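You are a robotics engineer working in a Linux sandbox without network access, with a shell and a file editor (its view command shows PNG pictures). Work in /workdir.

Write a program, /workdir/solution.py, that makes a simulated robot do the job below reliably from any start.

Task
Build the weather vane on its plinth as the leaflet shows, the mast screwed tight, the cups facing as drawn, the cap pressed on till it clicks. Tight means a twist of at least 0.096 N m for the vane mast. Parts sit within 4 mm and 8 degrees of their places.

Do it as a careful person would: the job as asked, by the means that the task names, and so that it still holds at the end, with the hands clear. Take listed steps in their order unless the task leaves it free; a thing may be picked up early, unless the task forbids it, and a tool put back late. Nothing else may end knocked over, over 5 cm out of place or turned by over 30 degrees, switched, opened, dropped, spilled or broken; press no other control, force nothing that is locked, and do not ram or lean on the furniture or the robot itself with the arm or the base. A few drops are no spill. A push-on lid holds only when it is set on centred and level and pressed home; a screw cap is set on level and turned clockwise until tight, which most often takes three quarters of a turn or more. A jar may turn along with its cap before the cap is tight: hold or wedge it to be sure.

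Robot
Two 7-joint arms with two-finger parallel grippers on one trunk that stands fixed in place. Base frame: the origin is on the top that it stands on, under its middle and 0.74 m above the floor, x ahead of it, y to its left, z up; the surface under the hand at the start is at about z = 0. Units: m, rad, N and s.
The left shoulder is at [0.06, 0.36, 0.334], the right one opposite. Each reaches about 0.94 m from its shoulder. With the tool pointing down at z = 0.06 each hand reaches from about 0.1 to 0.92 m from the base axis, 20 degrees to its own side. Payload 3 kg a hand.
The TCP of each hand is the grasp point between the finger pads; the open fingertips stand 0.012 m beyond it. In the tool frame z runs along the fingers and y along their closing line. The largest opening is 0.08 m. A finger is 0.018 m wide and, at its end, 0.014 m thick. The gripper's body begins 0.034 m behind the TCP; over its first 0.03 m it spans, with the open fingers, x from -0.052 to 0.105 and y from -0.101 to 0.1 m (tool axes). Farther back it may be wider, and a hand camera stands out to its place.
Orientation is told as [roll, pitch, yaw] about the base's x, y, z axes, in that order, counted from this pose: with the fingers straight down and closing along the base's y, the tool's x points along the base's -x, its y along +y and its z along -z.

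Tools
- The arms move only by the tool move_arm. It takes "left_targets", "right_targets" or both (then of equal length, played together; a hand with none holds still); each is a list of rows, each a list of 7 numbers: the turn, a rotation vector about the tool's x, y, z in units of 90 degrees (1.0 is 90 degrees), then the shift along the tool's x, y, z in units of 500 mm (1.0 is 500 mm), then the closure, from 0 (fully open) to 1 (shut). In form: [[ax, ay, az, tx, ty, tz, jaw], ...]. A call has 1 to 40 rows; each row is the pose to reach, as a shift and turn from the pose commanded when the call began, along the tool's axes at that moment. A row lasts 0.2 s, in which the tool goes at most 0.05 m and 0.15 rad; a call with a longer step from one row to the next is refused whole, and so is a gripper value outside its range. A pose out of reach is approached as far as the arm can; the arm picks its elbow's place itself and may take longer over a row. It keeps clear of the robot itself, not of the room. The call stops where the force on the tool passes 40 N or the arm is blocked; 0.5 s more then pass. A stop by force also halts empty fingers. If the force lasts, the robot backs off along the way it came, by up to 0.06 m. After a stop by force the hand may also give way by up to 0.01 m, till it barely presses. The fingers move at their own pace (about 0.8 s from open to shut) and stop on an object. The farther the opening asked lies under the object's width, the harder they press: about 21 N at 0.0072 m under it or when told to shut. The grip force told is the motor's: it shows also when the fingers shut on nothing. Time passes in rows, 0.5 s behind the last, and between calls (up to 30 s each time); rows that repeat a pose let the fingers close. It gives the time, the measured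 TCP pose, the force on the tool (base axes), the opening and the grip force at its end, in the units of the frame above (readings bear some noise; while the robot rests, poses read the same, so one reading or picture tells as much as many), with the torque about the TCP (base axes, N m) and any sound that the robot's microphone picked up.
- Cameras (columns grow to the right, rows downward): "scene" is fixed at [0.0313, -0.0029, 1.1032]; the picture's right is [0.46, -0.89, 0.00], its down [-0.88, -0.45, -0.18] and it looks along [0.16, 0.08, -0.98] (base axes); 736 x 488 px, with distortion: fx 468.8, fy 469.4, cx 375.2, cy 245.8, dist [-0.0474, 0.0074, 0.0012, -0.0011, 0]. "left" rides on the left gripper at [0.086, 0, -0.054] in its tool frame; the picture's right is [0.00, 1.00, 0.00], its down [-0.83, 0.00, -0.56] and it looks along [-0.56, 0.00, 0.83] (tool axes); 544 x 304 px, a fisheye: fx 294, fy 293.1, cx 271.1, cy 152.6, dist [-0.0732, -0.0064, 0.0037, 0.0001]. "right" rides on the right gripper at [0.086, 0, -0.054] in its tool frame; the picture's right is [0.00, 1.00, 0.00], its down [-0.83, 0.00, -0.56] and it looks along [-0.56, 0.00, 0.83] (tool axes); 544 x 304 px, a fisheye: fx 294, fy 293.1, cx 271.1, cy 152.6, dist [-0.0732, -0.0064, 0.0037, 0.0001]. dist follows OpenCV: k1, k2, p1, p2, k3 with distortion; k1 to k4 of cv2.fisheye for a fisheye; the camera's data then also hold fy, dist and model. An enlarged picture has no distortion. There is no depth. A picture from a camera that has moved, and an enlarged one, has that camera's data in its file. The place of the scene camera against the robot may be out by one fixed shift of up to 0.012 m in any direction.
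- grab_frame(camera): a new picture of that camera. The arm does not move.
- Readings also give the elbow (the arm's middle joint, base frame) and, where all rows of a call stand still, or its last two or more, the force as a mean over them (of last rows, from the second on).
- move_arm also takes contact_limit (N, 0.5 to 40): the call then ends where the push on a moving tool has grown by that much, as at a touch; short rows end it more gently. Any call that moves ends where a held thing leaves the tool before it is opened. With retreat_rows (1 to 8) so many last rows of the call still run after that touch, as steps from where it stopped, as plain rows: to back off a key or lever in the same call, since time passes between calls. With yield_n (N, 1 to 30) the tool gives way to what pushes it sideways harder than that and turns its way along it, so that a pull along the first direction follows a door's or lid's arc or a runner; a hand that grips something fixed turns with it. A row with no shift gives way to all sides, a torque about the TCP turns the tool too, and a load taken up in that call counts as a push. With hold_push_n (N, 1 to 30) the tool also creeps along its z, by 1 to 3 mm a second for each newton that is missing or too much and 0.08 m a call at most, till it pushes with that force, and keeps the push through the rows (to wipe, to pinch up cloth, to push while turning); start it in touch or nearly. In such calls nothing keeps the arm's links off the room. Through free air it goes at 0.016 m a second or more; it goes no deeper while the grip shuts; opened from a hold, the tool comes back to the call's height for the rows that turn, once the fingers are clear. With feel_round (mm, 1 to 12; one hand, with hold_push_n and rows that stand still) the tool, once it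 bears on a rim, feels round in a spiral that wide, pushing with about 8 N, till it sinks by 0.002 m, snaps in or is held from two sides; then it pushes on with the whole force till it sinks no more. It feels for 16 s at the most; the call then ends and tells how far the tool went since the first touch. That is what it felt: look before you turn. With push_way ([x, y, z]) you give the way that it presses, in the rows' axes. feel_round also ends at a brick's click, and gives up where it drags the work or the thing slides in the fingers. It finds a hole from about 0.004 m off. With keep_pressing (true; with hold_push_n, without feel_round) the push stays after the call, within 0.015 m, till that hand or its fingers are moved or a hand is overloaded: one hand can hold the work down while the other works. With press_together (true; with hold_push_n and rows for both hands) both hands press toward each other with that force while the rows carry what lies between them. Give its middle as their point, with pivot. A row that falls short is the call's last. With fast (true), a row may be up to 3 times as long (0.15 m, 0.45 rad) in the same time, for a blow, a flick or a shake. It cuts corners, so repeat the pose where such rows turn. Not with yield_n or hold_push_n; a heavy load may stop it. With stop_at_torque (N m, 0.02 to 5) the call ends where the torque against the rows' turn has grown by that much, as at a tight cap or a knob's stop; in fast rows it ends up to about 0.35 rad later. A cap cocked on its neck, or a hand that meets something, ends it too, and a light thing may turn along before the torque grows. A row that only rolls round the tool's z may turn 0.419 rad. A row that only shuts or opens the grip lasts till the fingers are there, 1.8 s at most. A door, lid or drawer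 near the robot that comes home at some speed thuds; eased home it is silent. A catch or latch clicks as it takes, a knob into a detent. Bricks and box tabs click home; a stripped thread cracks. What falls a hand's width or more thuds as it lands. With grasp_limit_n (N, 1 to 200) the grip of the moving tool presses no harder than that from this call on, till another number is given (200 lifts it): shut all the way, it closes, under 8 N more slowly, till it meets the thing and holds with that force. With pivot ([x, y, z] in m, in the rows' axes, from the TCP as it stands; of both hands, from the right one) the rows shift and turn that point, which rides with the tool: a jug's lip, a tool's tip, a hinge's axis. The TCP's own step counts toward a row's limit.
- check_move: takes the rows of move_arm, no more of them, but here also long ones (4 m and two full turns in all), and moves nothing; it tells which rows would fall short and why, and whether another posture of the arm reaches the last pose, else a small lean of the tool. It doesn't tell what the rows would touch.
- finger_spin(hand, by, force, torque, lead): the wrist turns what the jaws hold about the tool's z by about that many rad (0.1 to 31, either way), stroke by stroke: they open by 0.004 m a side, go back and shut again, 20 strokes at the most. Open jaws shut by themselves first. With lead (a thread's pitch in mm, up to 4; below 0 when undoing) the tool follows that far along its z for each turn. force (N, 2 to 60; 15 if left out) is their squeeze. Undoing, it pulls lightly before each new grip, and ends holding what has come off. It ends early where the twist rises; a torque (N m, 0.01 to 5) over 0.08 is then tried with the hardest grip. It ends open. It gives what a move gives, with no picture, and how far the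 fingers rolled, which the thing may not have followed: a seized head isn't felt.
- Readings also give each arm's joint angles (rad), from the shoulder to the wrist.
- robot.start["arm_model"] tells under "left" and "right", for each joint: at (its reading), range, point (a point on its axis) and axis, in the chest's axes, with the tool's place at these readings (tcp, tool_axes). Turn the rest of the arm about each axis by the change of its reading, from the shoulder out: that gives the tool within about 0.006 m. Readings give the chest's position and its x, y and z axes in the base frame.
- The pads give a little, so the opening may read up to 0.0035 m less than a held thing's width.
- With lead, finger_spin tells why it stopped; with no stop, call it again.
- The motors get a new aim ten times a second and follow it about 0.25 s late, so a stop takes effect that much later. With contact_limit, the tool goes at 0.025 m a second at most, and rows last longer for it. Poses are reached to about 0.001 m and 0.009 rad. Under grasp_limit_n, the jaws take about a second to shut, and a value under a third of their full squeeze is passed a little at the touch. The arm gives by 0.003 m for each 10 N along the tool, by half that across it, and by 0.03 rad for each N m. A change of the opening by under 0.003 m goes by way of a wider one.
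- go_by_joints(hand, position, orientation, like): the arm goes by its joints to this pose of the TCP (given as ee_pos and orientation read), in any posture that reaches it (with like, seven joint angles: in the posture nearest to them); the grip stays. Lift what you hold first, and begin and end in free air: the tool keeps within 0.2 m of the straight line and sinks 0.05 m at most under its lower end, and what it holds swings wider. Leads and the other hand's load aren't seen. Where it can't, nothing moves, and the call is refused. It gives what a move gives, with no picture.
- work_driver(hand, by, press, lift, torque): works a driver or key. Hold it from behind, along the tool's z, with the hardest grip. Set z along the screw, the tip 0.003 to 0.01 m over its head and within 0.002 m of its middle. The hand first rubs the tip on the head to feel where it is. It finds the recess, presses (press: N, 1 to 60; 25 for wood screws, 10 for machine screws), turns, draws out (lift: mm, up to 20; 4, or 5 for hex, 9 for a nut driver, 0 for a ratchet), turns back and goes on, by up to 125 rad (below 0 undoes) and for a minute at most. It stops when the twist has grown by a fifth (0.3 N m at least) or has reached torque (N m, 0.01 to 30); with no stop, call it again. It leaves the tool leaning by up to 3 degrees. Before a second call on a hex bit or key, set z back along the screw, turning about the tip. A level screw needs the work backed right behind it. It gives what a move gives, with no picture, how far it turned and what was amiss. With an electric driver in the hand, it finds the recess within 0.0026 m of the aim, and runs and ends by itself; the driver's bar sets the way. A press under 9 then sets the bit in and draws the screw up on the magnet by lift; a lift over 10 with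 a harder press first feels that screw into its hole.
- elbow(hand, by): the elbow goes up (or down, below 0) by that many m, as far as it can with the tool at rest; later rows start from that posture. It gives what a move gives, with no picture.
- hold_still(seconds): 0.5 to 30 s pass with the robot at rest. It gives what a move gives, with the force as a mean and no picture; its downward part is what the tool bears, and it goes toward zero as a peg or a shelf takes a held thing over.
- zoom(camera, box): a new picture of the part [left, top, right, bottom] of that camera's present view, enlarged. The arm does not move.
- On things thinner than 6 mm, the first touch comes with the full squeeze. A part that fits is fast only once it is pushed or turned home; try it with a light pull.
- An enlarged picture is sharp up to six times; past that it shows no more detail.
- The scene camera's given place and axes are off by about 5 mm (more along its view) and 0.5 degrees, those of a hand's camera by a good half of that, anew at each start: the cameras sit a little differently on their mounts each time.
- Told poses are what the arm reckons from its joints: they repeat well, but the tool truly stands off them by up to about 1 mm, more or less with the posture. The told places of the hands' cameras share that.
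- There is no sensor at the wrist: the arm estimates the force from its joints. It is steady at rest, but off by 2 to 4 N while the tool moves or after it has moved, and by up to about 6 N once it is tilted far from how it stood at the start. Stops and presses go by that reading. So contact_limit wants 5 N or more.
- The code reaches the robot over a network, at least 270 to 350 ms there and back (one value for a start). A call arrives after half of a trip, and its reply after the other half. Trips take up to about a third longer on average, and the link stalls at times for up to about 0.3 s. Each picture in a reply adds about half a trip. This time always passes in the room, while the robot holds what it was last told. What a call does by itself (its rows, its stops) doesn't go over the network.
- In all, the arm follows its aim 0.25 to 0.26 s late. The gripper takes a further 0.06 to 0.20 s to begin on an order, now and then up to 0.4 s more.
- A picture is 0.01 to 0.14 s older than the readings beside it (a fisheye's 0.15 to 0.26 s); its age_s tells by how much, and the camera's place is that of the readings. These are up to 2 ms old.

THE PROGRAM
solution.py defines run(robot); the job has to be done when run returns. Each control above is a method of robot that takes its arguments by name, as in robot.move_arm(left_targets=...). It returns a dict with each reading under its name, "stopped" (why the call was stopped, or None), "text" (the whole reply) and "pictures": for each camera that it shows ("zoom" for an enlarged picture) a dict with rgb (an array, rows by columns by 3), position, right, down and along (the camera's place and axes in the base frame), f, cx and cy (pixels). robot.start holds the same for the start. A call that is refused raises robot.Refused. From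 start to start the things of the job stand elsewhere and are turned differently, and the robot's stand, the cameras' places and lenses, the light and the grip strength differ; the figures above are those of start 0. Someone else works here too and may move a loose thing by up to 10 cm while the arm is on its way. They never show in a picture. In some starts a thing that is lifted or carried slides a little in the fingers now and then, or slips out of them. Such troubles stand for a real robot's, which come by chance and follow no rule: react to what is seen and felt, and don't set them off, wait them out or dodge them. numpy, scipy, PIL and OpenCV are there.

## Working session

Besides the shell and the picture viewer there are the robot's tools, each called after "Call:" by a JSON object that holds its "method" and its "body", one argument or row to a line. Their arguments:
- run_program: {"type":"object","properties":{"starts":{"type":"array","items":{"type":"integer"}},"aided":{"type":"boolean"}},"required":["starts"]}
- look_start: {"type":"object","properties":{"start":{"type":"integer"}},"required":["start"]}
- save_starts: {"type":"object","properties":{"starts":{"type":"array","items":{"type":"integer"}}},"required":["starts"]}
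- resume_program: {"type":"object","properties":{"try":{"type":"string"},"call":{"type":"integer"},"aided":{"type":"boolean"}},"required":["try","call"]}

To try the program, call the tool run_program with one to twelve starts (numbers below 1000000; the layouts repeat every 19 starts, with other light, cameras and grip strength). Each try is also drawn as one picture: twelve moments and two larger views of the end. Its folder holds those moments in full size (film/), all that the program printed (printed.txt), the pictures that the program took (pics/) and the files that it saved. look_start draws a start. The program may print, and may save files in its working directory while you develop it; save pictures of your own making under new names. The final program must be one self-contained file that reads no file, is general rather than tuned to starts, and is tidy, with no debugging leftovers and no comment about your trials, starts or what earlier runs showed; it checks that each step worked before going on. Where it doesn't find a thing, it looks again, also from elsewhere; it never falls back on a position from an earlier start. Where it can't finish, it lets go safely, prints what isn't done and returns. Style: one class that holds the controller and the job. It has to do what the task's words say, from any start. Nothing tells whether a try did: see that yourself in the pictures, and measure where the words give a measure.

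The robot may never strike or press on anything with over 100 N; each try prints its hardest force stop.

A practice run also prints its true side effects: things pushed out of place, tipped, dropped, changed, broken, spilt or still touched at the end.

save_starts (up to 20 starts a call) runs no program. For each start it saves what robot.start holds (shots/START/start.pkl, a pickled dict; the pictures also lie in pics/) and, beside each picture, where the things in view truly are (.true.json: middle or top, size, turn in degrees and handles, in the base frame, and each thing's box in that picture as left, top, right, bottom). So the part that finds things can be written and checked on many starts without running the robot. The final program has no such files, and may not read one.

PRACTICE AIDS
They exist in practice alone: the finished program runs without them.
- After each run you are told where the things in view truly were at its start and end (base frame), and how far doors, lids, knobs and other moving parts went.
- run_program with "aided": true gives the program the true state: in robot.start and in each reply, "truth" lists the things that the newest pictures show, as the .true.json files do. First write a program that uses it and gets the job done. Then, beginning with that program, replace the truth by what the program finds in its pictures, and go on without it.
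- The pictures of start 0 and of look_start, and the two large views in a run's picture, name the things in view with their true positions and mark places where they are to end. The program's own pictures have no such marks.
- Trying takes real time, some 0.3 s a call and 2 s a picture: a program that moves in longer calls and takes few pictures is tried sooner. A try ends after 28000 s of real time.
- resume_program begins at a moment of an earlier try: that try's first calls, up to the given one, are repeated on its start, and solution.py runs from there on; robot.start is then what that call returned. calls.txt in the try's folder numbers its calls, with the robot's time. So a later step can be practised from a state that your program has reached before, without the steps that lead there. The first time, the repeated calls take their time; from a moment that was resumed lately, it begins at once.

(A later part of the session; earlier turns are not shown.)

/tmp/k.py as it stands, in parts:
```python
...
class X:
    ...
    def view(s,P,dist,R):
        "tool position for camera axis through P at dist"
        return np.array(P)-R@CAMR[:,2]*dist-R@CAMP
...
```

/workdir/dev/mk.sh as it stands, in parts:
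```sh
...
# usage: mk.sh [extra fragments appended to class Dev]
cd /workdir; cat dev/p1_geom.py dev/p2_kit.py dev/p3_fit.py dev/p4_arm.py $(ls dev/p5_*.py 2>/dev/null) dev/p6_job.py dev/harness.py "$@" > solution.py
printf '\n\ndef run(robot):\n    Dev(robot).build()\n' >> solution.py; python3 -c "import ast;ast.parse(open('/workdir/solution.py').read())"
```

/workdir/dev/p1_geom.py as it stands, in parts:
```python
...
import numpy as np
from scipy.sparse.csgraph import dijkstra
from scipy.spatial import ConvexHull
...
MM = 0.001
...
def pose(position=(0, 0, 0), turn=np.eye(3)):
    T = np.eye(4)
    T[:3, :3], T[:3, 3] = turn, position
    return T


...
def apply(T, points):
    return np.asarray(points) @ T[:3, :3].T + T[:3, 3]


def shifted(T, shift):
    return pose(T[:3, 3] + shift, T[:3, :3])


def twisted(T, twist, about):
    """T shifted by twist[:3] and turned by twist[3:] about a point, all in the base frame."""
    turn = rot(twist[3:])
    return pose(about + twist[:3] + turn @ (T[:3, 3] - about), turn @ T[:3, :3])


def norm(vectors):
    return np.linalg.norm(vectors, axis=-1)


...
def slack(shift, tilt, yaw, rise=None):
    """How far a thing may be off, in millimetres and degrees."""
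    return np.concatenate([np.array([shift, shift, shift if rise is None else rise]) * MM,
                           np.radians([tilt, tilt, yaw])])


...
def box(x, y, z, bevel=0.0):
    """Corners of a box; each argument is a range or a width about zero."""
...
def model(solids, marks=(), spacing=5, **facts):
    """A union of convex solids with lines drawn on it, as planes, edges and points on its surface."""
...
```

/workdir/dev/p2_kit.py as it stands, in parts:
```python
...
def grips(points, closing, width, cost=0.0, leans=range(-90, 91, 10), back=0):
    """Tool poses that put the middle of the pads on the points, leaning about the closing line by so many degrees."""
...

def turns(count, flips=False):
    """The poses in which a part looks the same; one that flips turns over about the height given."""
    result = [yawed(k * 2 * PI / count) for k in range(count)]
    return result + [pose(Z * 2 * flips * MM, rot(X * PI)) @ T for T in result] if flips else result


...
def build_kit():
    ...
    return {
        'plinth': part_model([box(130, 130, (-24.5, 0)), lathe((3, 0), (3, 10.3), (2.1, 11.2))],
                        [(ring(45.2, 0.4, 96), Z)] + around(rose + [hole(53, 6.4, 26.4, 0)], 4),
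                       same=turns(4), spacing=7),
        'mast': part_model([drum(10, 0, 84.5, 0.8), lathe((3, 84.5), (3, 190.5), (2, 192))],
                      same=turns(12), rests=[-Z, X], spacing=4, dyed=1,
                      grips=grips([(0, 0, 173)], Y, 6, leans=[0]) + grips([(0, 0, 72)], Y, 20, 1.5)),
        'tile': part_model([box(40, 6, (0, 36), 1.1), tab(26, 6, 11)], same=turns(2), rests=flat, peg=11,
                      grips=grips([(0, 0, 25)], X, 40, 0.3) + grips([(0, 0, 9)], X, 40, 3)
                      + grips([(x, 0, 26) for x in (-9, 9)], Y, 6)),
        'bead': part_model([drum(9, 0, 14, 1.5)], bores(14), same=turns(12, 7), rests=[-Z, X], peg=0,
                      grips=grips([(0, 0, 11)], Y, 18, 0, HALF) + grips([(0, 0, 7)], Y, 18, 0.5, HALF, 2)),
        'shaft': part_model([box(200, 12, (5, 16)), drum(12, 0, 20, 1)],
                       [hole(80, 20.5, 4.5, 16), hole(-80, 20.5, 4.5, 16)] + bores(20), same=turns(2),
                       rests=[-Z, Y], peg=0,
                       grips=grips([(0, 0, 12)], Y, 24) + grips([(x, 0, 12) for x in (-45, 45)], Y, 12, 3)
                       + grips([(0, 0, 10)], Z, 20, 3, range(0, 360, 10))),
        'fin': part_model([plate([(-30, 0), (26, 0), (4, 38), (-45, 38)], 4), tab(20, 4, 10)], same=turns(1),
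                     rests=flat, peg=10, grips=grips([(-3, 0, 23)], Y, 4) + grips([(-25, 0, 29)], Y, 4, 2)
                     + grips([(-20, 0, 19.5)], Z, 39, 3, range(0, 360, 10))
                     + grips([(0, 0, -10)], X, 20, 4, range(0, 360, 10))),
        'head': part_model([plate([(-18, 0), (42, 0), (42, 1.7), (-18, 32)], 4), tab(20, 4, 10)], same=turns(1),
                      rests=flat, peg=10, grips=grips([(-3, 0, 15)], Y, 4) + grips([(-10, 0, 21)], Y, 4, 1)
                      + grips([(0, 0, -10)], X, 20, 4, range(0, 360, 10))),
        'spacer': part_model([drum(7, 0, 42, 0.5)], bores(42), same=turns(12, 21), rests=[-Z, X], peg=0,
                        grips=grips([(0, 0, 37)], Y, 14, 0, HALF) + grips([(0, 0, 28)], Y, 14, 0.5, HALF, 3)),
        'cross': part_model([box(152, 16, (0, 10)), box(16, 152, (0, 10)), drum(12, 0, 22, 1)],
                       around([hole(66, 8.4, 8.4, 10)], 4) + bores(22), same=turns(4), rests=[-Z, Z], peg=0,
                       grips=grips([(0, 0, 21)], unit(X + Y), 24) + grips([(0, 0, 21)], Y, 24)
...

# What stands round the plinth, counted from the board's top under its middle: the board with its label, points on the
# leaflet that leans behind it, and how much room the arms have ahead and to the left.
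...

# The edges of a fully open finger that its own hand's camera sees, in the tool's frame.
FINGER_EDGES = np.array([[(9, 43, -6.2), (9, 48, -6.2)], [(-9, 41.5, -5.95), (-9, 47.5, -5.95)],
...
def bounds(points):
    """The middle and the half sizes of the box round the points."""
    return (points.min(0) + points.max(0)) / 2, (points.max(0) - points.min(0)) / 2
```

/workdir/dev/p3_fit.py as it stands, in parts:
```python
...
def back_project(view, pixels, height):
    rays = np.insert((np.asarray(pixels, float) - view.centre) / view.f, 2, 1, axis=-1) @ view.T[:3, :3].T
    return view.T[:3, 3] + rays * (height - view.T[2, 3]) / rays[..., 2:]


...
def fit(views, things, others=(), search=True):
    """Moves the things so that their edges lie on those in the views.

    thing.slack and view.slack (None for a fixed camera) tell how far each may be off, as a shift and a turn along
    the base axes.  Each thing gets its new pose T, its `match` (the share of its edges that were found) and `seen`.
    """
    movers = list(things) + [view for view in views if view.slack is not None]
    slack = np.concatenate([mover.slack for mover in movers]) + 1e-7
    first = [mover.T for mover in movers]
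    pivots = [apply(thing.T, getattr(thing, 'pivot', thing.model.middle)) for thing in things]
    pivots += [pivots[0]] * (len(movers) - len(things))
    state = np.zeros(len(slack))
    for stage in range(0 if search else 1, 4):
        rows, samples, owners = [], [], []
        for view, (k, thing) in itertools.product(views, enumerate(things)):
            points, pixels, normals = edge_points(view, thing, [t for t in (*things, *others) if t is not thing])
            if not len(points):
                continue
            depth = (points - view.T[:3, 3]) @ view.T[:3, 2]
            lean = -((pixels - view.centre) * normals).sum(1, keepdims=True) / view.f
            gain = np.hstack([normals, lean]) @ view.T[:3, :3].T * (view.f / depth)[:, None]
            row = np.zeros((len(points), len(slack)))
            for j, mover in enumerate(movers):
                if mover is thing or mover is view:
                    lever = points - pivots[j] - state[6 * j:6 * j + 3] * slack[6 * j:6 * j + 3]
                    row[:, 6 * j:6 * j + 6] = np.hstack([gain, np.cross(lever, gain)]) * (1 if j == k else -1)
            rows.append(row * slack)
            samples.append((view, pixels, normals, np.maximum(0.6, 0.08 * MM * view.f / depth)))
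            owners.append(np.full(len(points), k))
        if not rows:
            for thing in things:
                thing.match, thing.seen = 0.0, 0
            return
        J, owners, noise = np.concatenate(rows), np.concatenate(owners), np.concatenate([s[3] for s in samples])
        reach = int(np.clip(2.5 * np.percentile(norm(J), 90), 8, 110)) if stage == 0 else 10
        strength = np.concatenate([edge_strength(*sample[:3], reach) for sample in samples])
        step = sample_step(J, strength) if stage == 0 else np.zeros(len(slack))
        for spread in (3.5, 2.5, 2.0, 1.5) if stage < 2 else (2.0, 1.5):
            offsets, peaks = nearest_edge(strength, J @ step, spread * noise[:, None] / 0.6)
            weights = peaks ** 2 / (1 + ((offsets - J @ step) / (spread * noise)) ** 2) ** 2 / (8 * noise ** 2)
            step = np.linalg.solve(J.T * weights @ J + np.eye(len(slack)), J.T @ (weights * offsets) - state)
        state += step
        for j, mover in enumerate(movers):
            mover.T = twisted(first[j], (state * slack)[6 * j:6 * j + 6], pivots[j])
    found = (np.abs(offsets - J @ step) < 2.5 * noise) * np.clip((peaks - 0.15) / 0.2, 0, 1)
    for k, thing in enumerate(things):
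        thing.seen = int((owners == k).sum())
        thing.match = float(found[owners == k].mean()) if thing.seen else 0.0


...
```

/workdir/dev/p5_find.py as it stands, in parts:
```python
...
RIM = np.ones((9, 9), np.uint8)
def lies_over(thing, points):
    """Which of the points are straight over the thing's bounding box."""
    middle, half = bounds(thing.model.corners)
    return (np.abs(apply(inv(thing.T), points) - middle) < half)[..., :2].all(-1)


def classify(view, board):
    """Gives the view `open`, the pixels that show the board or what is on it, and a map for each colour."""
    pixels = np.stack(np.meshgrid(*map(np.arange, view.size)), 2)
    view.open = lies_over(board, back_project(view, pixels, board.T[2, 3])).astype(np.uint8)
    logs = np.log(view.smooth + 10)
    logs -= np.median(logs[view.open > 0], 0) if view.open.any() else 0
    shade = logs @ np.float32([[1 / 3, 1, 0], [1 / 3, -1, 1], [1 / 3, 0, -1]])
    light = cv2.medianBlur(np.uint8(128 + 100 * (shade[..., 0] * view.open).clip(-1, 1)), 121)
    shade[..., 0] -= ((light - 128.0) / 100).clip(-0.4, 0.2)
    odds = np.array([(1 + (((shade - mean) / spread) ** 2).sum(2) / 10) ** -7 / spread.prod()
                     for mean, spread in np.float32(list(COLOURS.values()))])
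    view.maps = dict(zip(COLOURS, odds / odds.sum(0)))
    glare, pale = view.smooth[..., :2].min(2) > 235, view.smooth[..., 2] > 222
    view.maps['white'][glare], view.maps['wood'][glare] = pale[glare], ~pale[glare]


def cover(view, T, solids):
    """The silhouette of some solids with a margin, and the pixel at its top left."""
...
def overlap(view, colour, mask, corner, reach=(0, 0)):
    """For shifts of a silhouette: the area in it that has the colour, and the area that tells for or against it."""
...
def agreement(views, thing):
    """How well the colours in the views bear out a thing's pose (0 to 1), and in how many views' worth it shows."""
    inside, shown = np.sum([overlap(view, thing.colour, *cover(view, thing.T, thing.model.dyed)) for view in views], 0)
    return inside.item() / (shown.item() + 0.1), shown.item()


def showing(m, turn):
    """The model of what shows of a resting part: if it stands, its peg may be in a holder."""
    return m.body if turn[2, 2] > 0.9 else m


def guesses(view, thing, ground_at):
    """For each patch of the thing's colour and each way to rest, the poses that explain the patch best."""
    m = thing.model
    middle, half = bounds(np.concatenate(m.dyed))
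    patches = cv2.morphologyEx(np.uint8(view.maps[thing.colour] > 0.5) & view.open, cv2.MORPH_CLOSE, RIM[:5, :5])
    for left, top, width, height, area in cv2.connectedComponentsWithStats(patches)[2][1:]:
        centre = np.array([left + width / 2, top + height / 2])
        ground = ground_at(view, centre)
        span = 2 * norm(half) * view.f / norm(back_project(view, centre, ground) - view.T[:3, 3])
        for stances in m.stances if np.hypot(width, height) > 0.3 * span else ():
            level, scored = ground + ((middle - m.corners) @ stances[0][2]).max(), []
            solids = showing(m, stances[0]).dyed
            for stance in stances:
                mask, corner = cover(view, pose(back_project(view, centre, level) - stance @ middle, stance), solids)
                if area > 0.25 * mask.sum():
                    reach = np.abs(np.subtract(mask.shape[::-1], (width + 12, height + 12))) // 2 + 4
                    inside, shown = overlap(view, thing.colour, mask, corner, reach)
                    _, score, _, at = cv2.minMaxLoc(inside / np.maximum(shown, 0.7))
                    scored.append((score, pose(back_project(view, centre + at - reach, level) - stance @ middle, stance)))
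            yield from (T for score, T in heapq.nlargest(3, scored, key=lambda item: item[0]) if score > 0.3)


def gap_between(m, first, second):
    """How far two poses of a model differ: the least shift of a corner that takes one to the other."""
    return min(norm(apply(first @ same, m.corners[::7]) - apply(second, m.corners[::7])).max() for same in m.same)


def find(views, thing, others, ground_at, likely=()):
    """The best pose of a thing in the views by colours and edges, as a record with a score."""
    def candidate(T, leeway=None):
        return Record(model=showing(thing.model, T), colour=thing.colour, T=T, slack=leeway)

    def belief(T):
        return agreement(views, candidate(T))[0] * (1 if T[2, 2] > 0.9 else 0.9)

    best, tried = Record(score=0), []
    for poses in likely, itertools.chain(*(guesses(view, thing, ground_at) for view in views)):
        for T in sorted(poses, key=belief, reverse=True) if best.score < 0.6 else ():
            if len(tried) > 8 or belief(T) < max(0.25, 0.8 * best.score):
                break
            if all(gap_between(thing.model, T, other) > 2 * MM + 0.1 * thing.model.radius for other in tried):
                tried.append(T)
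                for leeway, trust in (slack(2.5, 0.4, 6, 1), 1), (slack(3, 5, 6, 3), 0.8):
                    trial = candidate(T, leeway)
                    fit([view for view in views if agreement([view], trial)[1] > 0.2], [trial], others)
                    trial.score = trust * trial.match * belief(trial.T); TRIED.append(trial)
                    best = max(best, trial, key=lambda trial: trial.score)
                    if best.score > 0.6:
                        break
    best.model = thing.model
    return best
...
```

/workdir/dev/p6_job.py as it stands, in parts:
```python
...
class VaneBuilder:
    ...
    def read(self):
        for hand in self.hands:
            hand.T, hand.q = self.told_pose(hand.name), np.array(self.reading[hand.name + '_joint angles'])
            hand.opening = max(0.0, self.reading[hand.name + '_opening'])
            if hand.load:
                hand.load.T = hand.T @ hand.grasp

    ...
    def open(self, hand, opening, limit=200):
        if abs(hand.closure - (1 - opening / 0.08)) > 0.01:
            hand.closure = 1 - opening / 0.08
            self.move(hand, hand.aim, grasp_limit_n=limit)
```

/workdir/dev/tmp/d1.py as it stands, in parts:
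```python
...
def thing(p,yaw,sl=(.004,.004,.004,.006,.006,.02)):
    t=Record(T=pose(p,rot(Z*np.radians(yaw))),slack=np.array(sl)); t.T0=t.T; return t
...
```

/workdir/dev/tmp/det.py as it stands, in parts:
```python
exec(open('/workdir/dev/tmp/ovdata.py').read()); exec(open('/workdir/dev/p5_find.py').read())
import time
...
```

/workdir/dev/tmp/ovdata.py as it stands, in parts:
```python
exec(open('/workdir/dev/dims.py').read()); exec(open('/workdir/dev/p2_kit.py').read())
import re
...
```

```bash
cd /workdir && mkdir -p dev/bak && cp dev/p*.py dev/harness.py dev/bak/ && python3 - <<'E'
def sub(p, pairs):
    s=open(p).read()
    for a,b in pairs:
        assert s.count(a)==1, (p, s.count(a), a)
        s=s.replace(a,b)
    open(p,'w').write(s)

sub('dev/p1_geom.py',[("from scipy.sparse.csgraph","from scipy.linalg import block_diag\nfrom scipy.sparse.csgraph")])

sub('dev/p3_fit.py',[
("""    thing.slack and view.slack (None for a fixed camera) tell how far each may be off, as a shift and a turn along
    the base axes.  Each thing gets its new pose T, its `match` (the share of its edges that were found) and `seen`.
    \"\"\"""","""    thing.slack and view.slack (None for a fixed camera) tell how far each may be off, as a shift and a turn along
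    its `axes` or those of the base.  Each thing gets its new pose T and its `match`, the share of its edges found.
    \"\"\""""),
("    slack = np.concatenate([mover.slack for mover in movers]) + 1e-7\n",
 "    scales = block_diag(*(np.kron(np.eye(2), getattr(mover, 'axes', np.eye(3))) * mover.slack for mover in movers))\n"),
("    state = np.zeros(len(slack))\n","    state = np.zeros(len(scales))\n"),
("np.zeros((len(points), len(slack)))","np.zeros((len(points), len(state)))"),
("state[6 * j:6 * j + 3] * slack[6 * j:6 * j + 3]","(scales @ state)[6 * j:6 * j + 3]"),
("rows.append(row * slack)","rows.append(row @ scales)"),
("thing.match, thing.seen = 0.0, 0","thing.match = 0.0"),
("else np.zeros(len(slack))","else np.zeros(len(state))"),
("np.eye(len(slack))","np.eye(len(state))"),
("(state * slack)[6 * j:6 * j + 6]","(scales @ state)[6 * j:6 * j + 6]"),
("""        thing.seen = int((owners == k).sum())
        thing.match = float(found[owners == k].mean()) if thing.seen else 0.0
""","""        thing.match = float(found[owners == k].mean()) if k in owners else 0.0
"""),
])

sub('dev/p2_kit.py',[
("""def turns(count""","""def edge_grips(point, closing, width, thickness, cost=1.5):
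    \"\"\"Grips on the edges of a plate that lies flat, with the fingertips' lowest corners just short of the table.\"\"\"
    result = grips([point], closing, width, cost, [side * lean for side in (1, -1) for lean in (30, 45, 60, 70, 80, 90)])
    for grip in result:
        across, _, along = grip.T[:3, :3].T
        sign = np.sign(along[1])
        corner = 9 * (along + across * np.sign(across[1]) * sign * (abs(across[1]) > 0.01))
        grip.T = shifted(grip.T, (sign * (thickness / 2 - 1) * Y - corner) * MM)
    return result


def turns(count"""),
("""                      grips=grips([(0, 0, 25)], X, 40, 0.3) + grips([(0, 0, 9)], X, 40, 3)
""","""                      grips=grips([(0, 0, 25)], X, 40, 0.3) + edge_grips((0, 0, 25), X, 40, 6)
"""),
("""                     + grips([(-20, 0, 19.5)], Z, 39, 3, range(0, 360, 10))
                     + grips([(0, 0, -10)], X, 20, 4, range(0, 360, 10))),""",
"""                     + edge_grips((-15, 0, 22), np.array([0.9, 0, 0.436]), 47, 4)
                     + edge_grips((-21, 0, 19), Z, 38, 4, 3)),"""),
("""                      + grips([(0, 0, -10)], X, 20, 4, range(0, 360, 10))),""",
"""                      + edge_grips((12, 0, 16.4), np.array([0.887, 0, -0.461]), 68, 4)),"""),
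])
E
grep -n "seen" dev/*.py dev/tmp/det.py | grep -v "to be seen" | head
```

```text
(no output)
```

```bash
cd /workdir && for f in p1_geom p2_kit p3_fit p5_find p6_job; do echo "== $f"; diff dev/bak/$f.py dev/$f.py | grep -c '^[<>]'; done; sed -n 1,35p dev/p2_kit.py
```

```text
== p1_geom
1
== p2_kit
19
== p3_fit
23
== p5_find
0
== p6_job
0

# ----------------------------------------------------------------------------------------------------- the kit

HALF = range(0, 91, 10)


def grips(points, closing, width, cost=0.0, leans=range(-90, 91, 10), back=0):
    """Tool poses that put the middle of the pads on the points, leaning about the closing line by so many degrees."""
    down = X if closing is Z else unit(closing * closing[2] - Z)
    result = []
    for point, lean, side in itertools.product(points, leans, (1, -1)):
        along = rot(closing * np.radians(lean)) @ down
        turn = np.stack([np.cross(side * closing, along), side * closing, along], 1)
        result.append(Record(T=pose((point - (3 + back) * along) * MM, turn), width=width * MM, cost=cost))
    return result


def edge_grips(point, closing, width, thickness, cost=1.5):
    """Grips on the edges of a plate that lies flat, with the fingertips' lowest corners just short of the table."""
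    result = grips([point], closing, width, cost, [side * lean for side in (1, -1) for lean in (30, 45, 60, 70, 80, 90)])
    for grip in result:
        across, _, along = grip.T[:3, :3].T
        sign = np.sign(along[1])
        corner = 9 * (along + across * np.sign(across[1]) * sign * (abs(across[1]) > 0.01))
        grip.T = shifted(grip.T, (sign * (thickness / 2 - 1) * Y - corner) * MM)
    return result


def turns(count, flips=False):
    """The poses in which a part looks the same; one that flips turns over about the height given."""
    result = [yawed(k * 2 * PI / count) for k in range(count)]
    return result + [pose(Z * 2 * flips * MM, rot(X * PI)) @ T for T in result] if flips else result


def part_model(solids, marks=(), same=(np.eye(4),), rests=(-Z,), peg=0, grips=(), spacing=5, dyed=None):
```

```bash
cd /workdir && grep -h -o 'stopped in row.*' runs/013_*/log.txt | sed -E 's/row [0-9]+/row N/; s/(left|right) hand/H/; s/[0-9]\.[0-9]+/#/g' | sort | uniq -c | cut -c1-400; grep -h -A1 'stopped in row' runs/013_start0/log.txt runs/013_start4/log.txt | sed -E 's/ +/ /g; s/stopped in row ([0-9]+).*lies on/STOP \1/' | cut -c1-260 | head -24
```

```text
     16 stopped in row N (H): the force on the tool changed by as much as was asked; the commanded pose now lies on the row's line, as far along as the tool got
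 89.7 31 move r [0.468, -0.2929, 0.058] [-0.005, 0.002, -0.455] F [-0.7, 1.1, 0.9] op 0.0336 20.6 {'contact_limit': 8} STOP 10 the row's line, as far along as the tool got
 90.9 32 move r [0.468, -0.2929, 0.0579] [-0.005, 0.002, -0.464] F [-0.8, 1.3, 0.4] op 0.0467 0.1 
--
 159.0 69 move l [0.3051, 0.0946, 0.2244] [0.0, 0.003, -0.522] F [2.6, 0.4, 1.5] op 0.0055 20.9 {'contact_limit': 10} STOP 4 the row's line, as far along as the tool got
 159.0 #013 M mast held m0.71 [305.3 94.6 144.2] y0.1 t0.7 d0.1/0 off [-0.1 0.2 4.8] | err [ 0.3 -0.4 0.2] true y-90 t0
--
 512.2 153 move l [0.3173, 0.147, 0.078] [0.041, 0.724, 0.007] F [1.6, -0.7, 3.4] op 0.0057 21.1 {'contact_limit': 10} STOP 6 the row's line, as far along as the tool got
 512.2 #030 M tile held m0.80 [305.7 147.4 57. ] y179.3 t0.5 d0.3/1 off [0.1 0.4 1. ] | err [-0.3 -0.6 1. ] true y-1 t1
--
 558.0 181 move l [0.2521, 0.0854, 0.0725] [0.002, 0.701, -1.585] F [-0.1, -1.0, 1.4] op 0.0057 21.0 {'contact_limit': 10} STOP 7 the row's line, as far along as the tool got
 558.0 #037 M tile held m0.91 [253. 95.7 56.5] y-90.7 t1.8 d0.5/1 off [-0.4 1.5 0.2] | err [ 1. -0.3 0.5] true y-91 t0
--
1154.9 544 move l [0.3053, 0.0948, 0.2583] [0.004, -0.016, 3.116] F [2.8, 0.3, 1.0] op 0.0 15.9 {'contact_limit': 12} heard: snap STOP 13 the row's line, as far along as the tool got
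1156.1 545 move l [0.3043, 0.0958, 0.265] [-0.007, -0.011, 3.117] F [3.3, 0.8, -0.8] op 0.0 16.3 
--
 769.2 309 move l [0.404, 0.336, 0.0556] [-0.007, 0.37, 0.018] F [1.5, 1.9, 0.2] op 0.0036 28.2 {'contact_limit': 8} STOP 10 the row's line, as far along as the tool got
 770.6 310 move l [0.404, 0.336, 0.0556] [-0.007, 0.37, 0.018] F [1.6, 1.7, -1.2] op 0.0156 0.1 
--
1414.9 700 move r [0.3065, -0.0045, 0.2581] [-0.002, -0.021, 1.571] F [-2.4, -0.3, -0.5] op 0.0 22.5 {'contact_limit': 12} heard: snap STOP 14 the row's line, as far along as the tool got
1416.1 701 move r [0.3047, -0.0052, 0.2643] [-0.003, -0.023, 1.571] F [-1.7, -0.7, -1.1] op 0.0 21.8 
```

```bash
cd /workdir && for s in 013_start0 013_start4 013_start13 013_start5 012_start7 012_start3; do echo "== $s"; grep -E 'M cap (seat|held)|heard|contact_limit' runs/$s/log.txt | tail -7 | sed -E 's/ +/ /g; s/stopped in row ([0-9]+).*/STOP \1/; s/\] \[[^]]*\] F/] F/' | cut -c1-170; done
```

```text
== 013_start0
1130.5 #125 M cap held m0.66 [305.2 95.5 241.4] y-0.7 t1.4 d0.1/1 off [-0.5 -0.3 4.6] | err [ 1.2 0.5 -0.6] true y-92 t1
1133.8 531 move r [0.3051, 0.0956, 0.2435] F [-1.4, -1.4, 0.5] op 0.0168 20.9 {'contact_limit': 10} 
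1133.8 #126 M cap held m0.69 [305.4 95.7 236.9] y-0.7 t1.1 d0.1/0 off [-0.5 -0.1 -0. ] | err [ 0.4 0.7 -1.1] true y-92 t1
1138.5 #127 M cap seat m0.82 [304.4 95.8 237.4] y-1.4 t0.4 d0.6/1 off [-0.3 0.6 1.1] | err [-0.6 0.8 -0.6] true y-92 t0
1147.0 #128 M cap seat m0.89 [304.4 95.2 238.4] y-1.4 t0.8 d1.2/1 | err [-0.6 0.2 0.4] true y-92 t0
1154.9 544 move l [0.3053, 0.0948, 0.2583] F [2.8, 0.3, 1.0] op 0.0 15.9 {'contact_limit': 12} heard: snap STOP 13
1159.3 #129 M cap seat m0.86 [304.8 95.4 237.2] y-1.5 t1.0 d1.3/0 | err [-0.2 0.4 0.2] true y-92 t0
== 013_start4
1395.4 #165 M cap held m0.71 [305.9 -4.4 241.1] y0.1 t2.0 d0.8/2 off [ 0.1 -0.6 3.8] | err [ 0.9 -0.4 0.1] true y-30 t1
1398.5 688 move r [0.3059, -0.0036, 0.2444] F [-1.1, -1.3, 2.8] op 0.0168 27.9 {'contact_limit': 10} 
1398.5 #166 M cap held m0.66 [306. -4.6 238.5] y0.2 t2.2 d0.2/0 off [ 0.2 -0.9 1.1] | err [-0. -0.6 0.5] true y-30 t1
1402.9 #167 M cap seat m0.71 [305.6 -4.3 237.5] y0.2 t1.3 d1.0/1 off [-0.1 -0.1 0.1] | err [ 0.6 -0.3 -0.5] true y-29 t0
1406.8 #168 M cap seat m0.91 [305.6 -4.1 237.8] y-0.0 t1.3 d0.4/0 | err [ 0.6 -0.1 -0.2] true y-29 t0
1414.9 700 move r [0.3065, -0.0045, 0.2581] F [-2.4, -0.3, -0.5] op 0.0 22.5 {'contact_limit': 12} heard: snap STOP 14
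1419.1 #169 M cap seat m0.85 [305.7 -4.6 236.7] y0.0 t1.4 d1.2/0 | err [ 0.7 0.4 -0.3] true y-29 t0
== 013_start13
1469.5 #160 M cap held m0.63 [305. -4.5 242.4] y0.5 t0.6 d0.8/0 off [0.7 0.8 5. ] | err [-0. 0.5 1.4] true y-92 t4
1472.4 672 move r [0.3048, -0.0046, 0.2444] F [1.0, 1.7, 6.2] op 0.0168 34.0 {'contact_limit': 10} 
1472.4 #161 M cap held m0.76W [306.3 -3.6 239.6] y0.5 t7.2 d1.6/8 off [1.8 0.7 2.1] | err [1.3 1.4 1.6] true y-92 t4
1477.7 #162 M cap seat m0.94 [304.1 -6. 237.6] y0.5 t0.1 d1.2/0 off [-0.2 -0.7 0. ] | err [-0.9 -1. -0.4] true y-92 t0
1484.0 #163 M cap seat m0.93 [305. -5.2 238.4] y0.5 t1.1 d1.5/1 | err [-0. -0.2 0.4] true y-92 t0
1491.9 685 move r [0.3058, -0.0042, 0.2585] F [1.9, 0.8, 0.4] op 0.0 25.9 {'contact_limit': 12} heard: snap STOP 14
1496.3 #164 M cap seat m0.91 [305.2 -5.1 237.4] y0.6 t1.5 d1.0/0 | err [ 0.2 -0.1 0.4] true y-92 t0
== 013_start5
1180.8 #132 M cap held m0.64 [305.9 -4. 241.5] y-0.5 t1.0 d0.1/1 off [-0.2 -0. 3.8] | err [ 0.9 1. -0.5] true y117 t2
1184.2 550 move r [0.3061, -0.0038, 0.2433] F [-0.4, 1.0, 4.2] op 0.0172 36.2 {'contact_limit': 10} 
1184.2 #133 M cap held m0.67 [306.1 -4. 237.8] y-0.4 t2.6 d0.2/2 off [-0.6 -0.2 -0.1] | err [ 1.1 0. -0.2] true y117 t2
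1189.1 #134 M cap seat m0.79 [305.3 -4.4 237.5] y0.0 t1.0 d1.0/2 off [-0.8 0. 0.1] | err [ 0.3 0.6 -0.5] true y118 t0
1193.5 #135 M cap seat m0.88 [305.3 -4.6 237.6] y-0.1 t1.1 d0.2/0 | err [ 0.3 0.4 -0.4] true y118 t0
1201.1 562 move r [0.3051, -0.0048, 0.2596] F [0.3, 0.9, 2.1] op 0.0 27.9 {'contact_limit': 12} heard: snap STOP 11
1205.5 #136 M cap seat m0.89 [305.4 -4.6 237.5] y-0.0 t1.3 d0.1/0 | err [ 0.4 0.4 -0.5] true y118 t0
== 012_start7
1344.2 738 move l [0.3054, -0.0051, 0.2584] F [-1.0, 1.2, 2.0] op 0.0 16.3 {'contact_limit': 32} STOP 21
1348.6 #160 M cap seat m0.91 [305.6 -5.6 236.9] y-0.6 t1.3 d2.0 | err [ 0.6 -0.6 -0.1] true y125 t0
1364.6 #162 M cap seat m0.87 [304.7 -4.4 236.6] y-0.6 t0.8 d1.5 | err [-0.3 0.6 -0.4] true y125 t0
1372.2 757 move r [0.3053, -0.0042, 0.2584] F [0.6, 0.9, 3.4] op 0.0 16.6 {'contact_limit': 12} STOP 11
1377.5 759 move r [0.305, -0.0041, 0.2584] F [0.1, 0.0, 2.3] op 0.0 17.3 {'contact_limit': 22} STOP 16
1383.5 761 move r [0.3054, -0.0047, 0.2582] F [-0.2, -0.7, 5.3] op 0.0 17.1 {'contact_limit': 32} STOP 20
1388.2 #163 M cap seat m0.89 [304.7 -4.1 236.5] y-0.5 t0.2 d1.3 | err [-0.3 0.9 -0.5] true y126 t0
== 012_start3
1395.5 753 move r [0.3056, -0.0055, 0.2583] F [0.0, 0.2, 3.2] op 0.0 22.0 {'contact_limit': 32} STOP 20
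1400.0 #157 M cap seat m0.83 [303.7 -3.9 235.2] y-0.7 t0.9 d1.8 | err [-1.3 1.1 -1.8] true y-66 t0
1415.7 #159 M cap seat m0.86 [305.6 -3.7 236.1] y-0.7 t0.5 d2.1 | err [ 0.6 1.3 -0.9] true y-66 t0
1423.0 772 move r [0.3061, -0.003, 0.2584] F [0.7, -1.0, 0.1] op 0.0 21.2 {'contact_limit': 12} STOP 11
1428.1 774 move r [0.3054, -0.0034, 0.2585] F [0.5, 0.8, 1.4] op 0.0 21.0 {'contact_limit': 22} STOP 16
1434.0 776 move r [0.3057, -0.0031, 0.2585] F [1.7, -0.5, 2.1] op 0.0 21.6 {'contact_limit': 32} STOP 20
1438.3 #160 M cap seat m0.86 [305.7 -4. 236.8] y-0.7 t1.4 d3.8 | err [ 0.7 1. -0.2] true y-66 t0
```

```bash
cd /workdir && cat > dev/sub.py <<'E'
def sub(p, pairs):
    s=open('/workdir/dev/'+p).read()
    for a,b in pairs:
        if isinstance(a,tuple):
            assert s.count(a[0])==1,(p,s.count(a[0]),a[0]); i=s.index(a[0]); j=s.index(a[1],i+1) if a[1] else len(s); s=s[:i]+b+s[j:]
        else:
            assert s.count(a)==1,(p,s.count(a),a); s=s.replace(a,b)
    open('/workdir/dev/'+p,'w').write(s)
E
python3 - <<'E'
exec(open('/workdir/dev/sub.py').read())
sub('p2_kit.py',[
(("def edge_grips","def turns("),'''def edge_grips(point, closing, width, thickness, cost=1.5):
    """Grips on the edges of a plate that lies flat, with the fingertips just short of what it lies on."""
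    result = grips([point], closing, width, cost, (-90, -80, -70, -60, -45, -30, 30, 45, 60, 70, 80, 90))
    for grip in result:
        across, _, along = grip.T[:3, :3].T
        side = np.sign(along[1])
        shift = -9 * (along + across * np.clip(2 * side * across[1], -1, 1))
        shift[1] = side * (thickness / 2 - 1 - 9 * (abs(along[1]) + abs(across[1])))
        grip.T = shifted(grip.T, shift * MM)
    return result


'''),
(("# What stands round the plinth","# The edges of a fully"),'''# What stands round the plinth, counted from the board's top under its middle: the board with its label, the table near
# it, points on the leaflet that leans behind it, and how much room the arms have ahead and to the left.
PLINTH_HEIGHT, BOARD_HEIGHT = 24.5 * MM, 19 * MM
BOARD = model([box((-132, 210), 836, (-19, 0))], spacing=50)
BOARD_RIM = np.concatenate([np.linspace(a, b, 100) for a, b in BOARD.ends if a[2] == b[2] == 0])
LABEL = model([box((-126, -104), 112, (0, 0.5))], spacing=50)
TABLE = model([box((-230, 215), 1120, (-38, -19))], spacing=100)
LEAFLET = np.array([(0.235 + z / 4, y, z) for z in np.arange(-0.01, 0.26, 0.015) for y in np.linspace(-0.22, 0.22, 31)])
ROOM = np.array([0.415, 0.635])

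'''),
])
sub('p5_find.py',[
(("def classify","    shade = logs"),'''def classify(view, board, wide=False):
    """Gives the view a map for each colour, and `open`: the pixels over the board or, if wide, the table round it."""
    places = back_project(view, np.stack(np.meshgrid(*map(np.arange, view.size)), 2), board.T[2, 3])
    inner = lies_over(board, places)
    outer = lies_over(Record(model=TABLE, T=board.T), places) & ~inner & wide
    view.open, logs = np.uint8(inner | outer), np.log(view.smooth + 10)
    for region in inner, outer:
        logs[region] -= np.median(logs[region], 0) if region.any() else 0
'''),
(("def guesses","def gap_between"),'''def guesses(view, thing, ground):
    """For each patch of the thing's colour and each way to rest, the poses that explain the patch best."""
    m = thing.model
    middle, half = bounds(np.concatenate(m.dyed))

    def resting(pixel, stance):
        point = back_project(view, pixel, 0.04)
        for _ in range(2):
            point = back_project(view, pixel, ground(point) + ((middle - m.corners) @ stance[2]).max())
        return point

    patches = cv2.morphologyEx(np.uint8(view.maps[thing.colour] > 0.5) & view.open, cv2.MORPH_CLOSE, RIM[:5, :5])
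    for left, top, width, height, area in cv2.connectedComponentsWithStats(patches)[2][1:]:
        centre = np.array([left + width / 2, top + height / 2])
        span = 2 * norm(half) * view.f / norm(back_project(view, centre, 0.02) - view.T[:3, 3])
        for stances in m.stances if np.hypot(width, height) > 0.3 * span else ():
            point, solids, scored = resting(centre, stances[0]), showing(m, stances[0]).dyed, []
            for stance in stances:
                mask, corner = cover(view, pose(point - stance @ middle, stance), solids)
                if area > 0.25 * mask.sum():
                    reach = np.abs(np.subtract(mask.shape[::-1], (width + 12, height + 12))) // 2 + 4
                    inside, shown = overlap(view, thing.colour, mask, corner, reach)
                    _, score, _, at = cv2.minMaxLoc(inside / np.maximum(shown, 0.7))
                    scored.append((score, centre + at - reach, stance))
            for score, pixel, stance in heapq.nlargest(3, scored, key=lambda item: item[0]):
                if score > 0.3:
                    yield pose(resting(pixel, stance) - stance @ middle, stance)


def tumbled(views, thing, start):
    """The poses near a given one, but turned any way, that suit the colours best: for a thing that leans on others."""
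    def placed(T):
        return Record(model=thing.model, colour=thing.colour, T=T)

    random, best = np.random.default_rng(0), [start]
    views = heapq.nlargest(5, views, key=lambda view: agreement([view], placed(start))[1] * random.uniform(0.7, 1))
    for count, shift, turn in (150, 10, 0), (900, 2, 2), (400, 4, 0.3), (300, 2.5, 0.15), (300, 1.2, 0.07):
        twists = random.normal(0, [shift * MM] * 3 + [turn] * 3, (count, 6))
        best += [twisted(T, twist, apply(T, thing.model.middle)) for T, twist in zip(itertools.cycle(best), twists)]
        best = heapq.nlargest(8, best, key=lambda T: agreement(views, placed(T))[0])
    return best


'''),
(("def find(",None),'''def find(views, thing, others, ground, likely=(), any_way=False):
    """The best pose of a thing in the views by colours and edges, as a record with a score."""
    def candidate(T, leeway=None):
        return Record(model=showing(thing.model, T), colour=thing.colour, T=T, slack=leeway)

    def belief(T):
        return agreement(views, candidate(T))[0] * (1 if T[2, 2] > 0.9 else 0.9)

    def sources():
        yield likely
        poses = [T for view in views for T in guesses(view, thing, ground)]
        yield poses
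        if any_way and poses:
            yield tumbled(views, thing, max(poses, key=belief))

    best = Record(score=0)
    for poses in sources():
        tried = []
        for T in sorted(poses, key=belief, reverse=True):
            if len(tried) > 8 or belief(T) < max(0.25, 0.8 * best.score):
                break
            if all(gap_between(thing.model, T, other) > 2 * MM + 0.1 * thing.model.radius for other in tried):
                tried.append(T)
                for leeway, trust in (slack(2.5, 0.4, 6, 1), 1), (slack(3, 5, 6, 3), 0.8):
                    trial = candidate(T, leeway)
                    fit([view for view in views if agreement([view], trial)[1] > 0.2], [trial], others)
                    trial.score = trust * trial.match * belief(trial.T); TRIED.append(trial)
                    best = max(best, trial, key=lambda trial: trial.score)
                    if best.score > 0.6:
                        break
        if best.score > 0.6:
            break
    return best
TRIED=[]
'''),
])
E
grep -n "best\.model\|best.T" dev/p6_job.py
```

```text
746:        self.plinth.T = levelled(max((best.T @ same for same in best.model.same), key=lambda T: sum(
749:        self.board.T = yawed(wrap(heading(best.T[:3, 0]), PI / 2), best.T[:3, 3] - Z * PLINTH_HEIGHT)
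763:        if part.T is None or gap_between(part.model, part.T, best.T) > 6 * MM:
765:        part.T, part.spot = best.T, None
```

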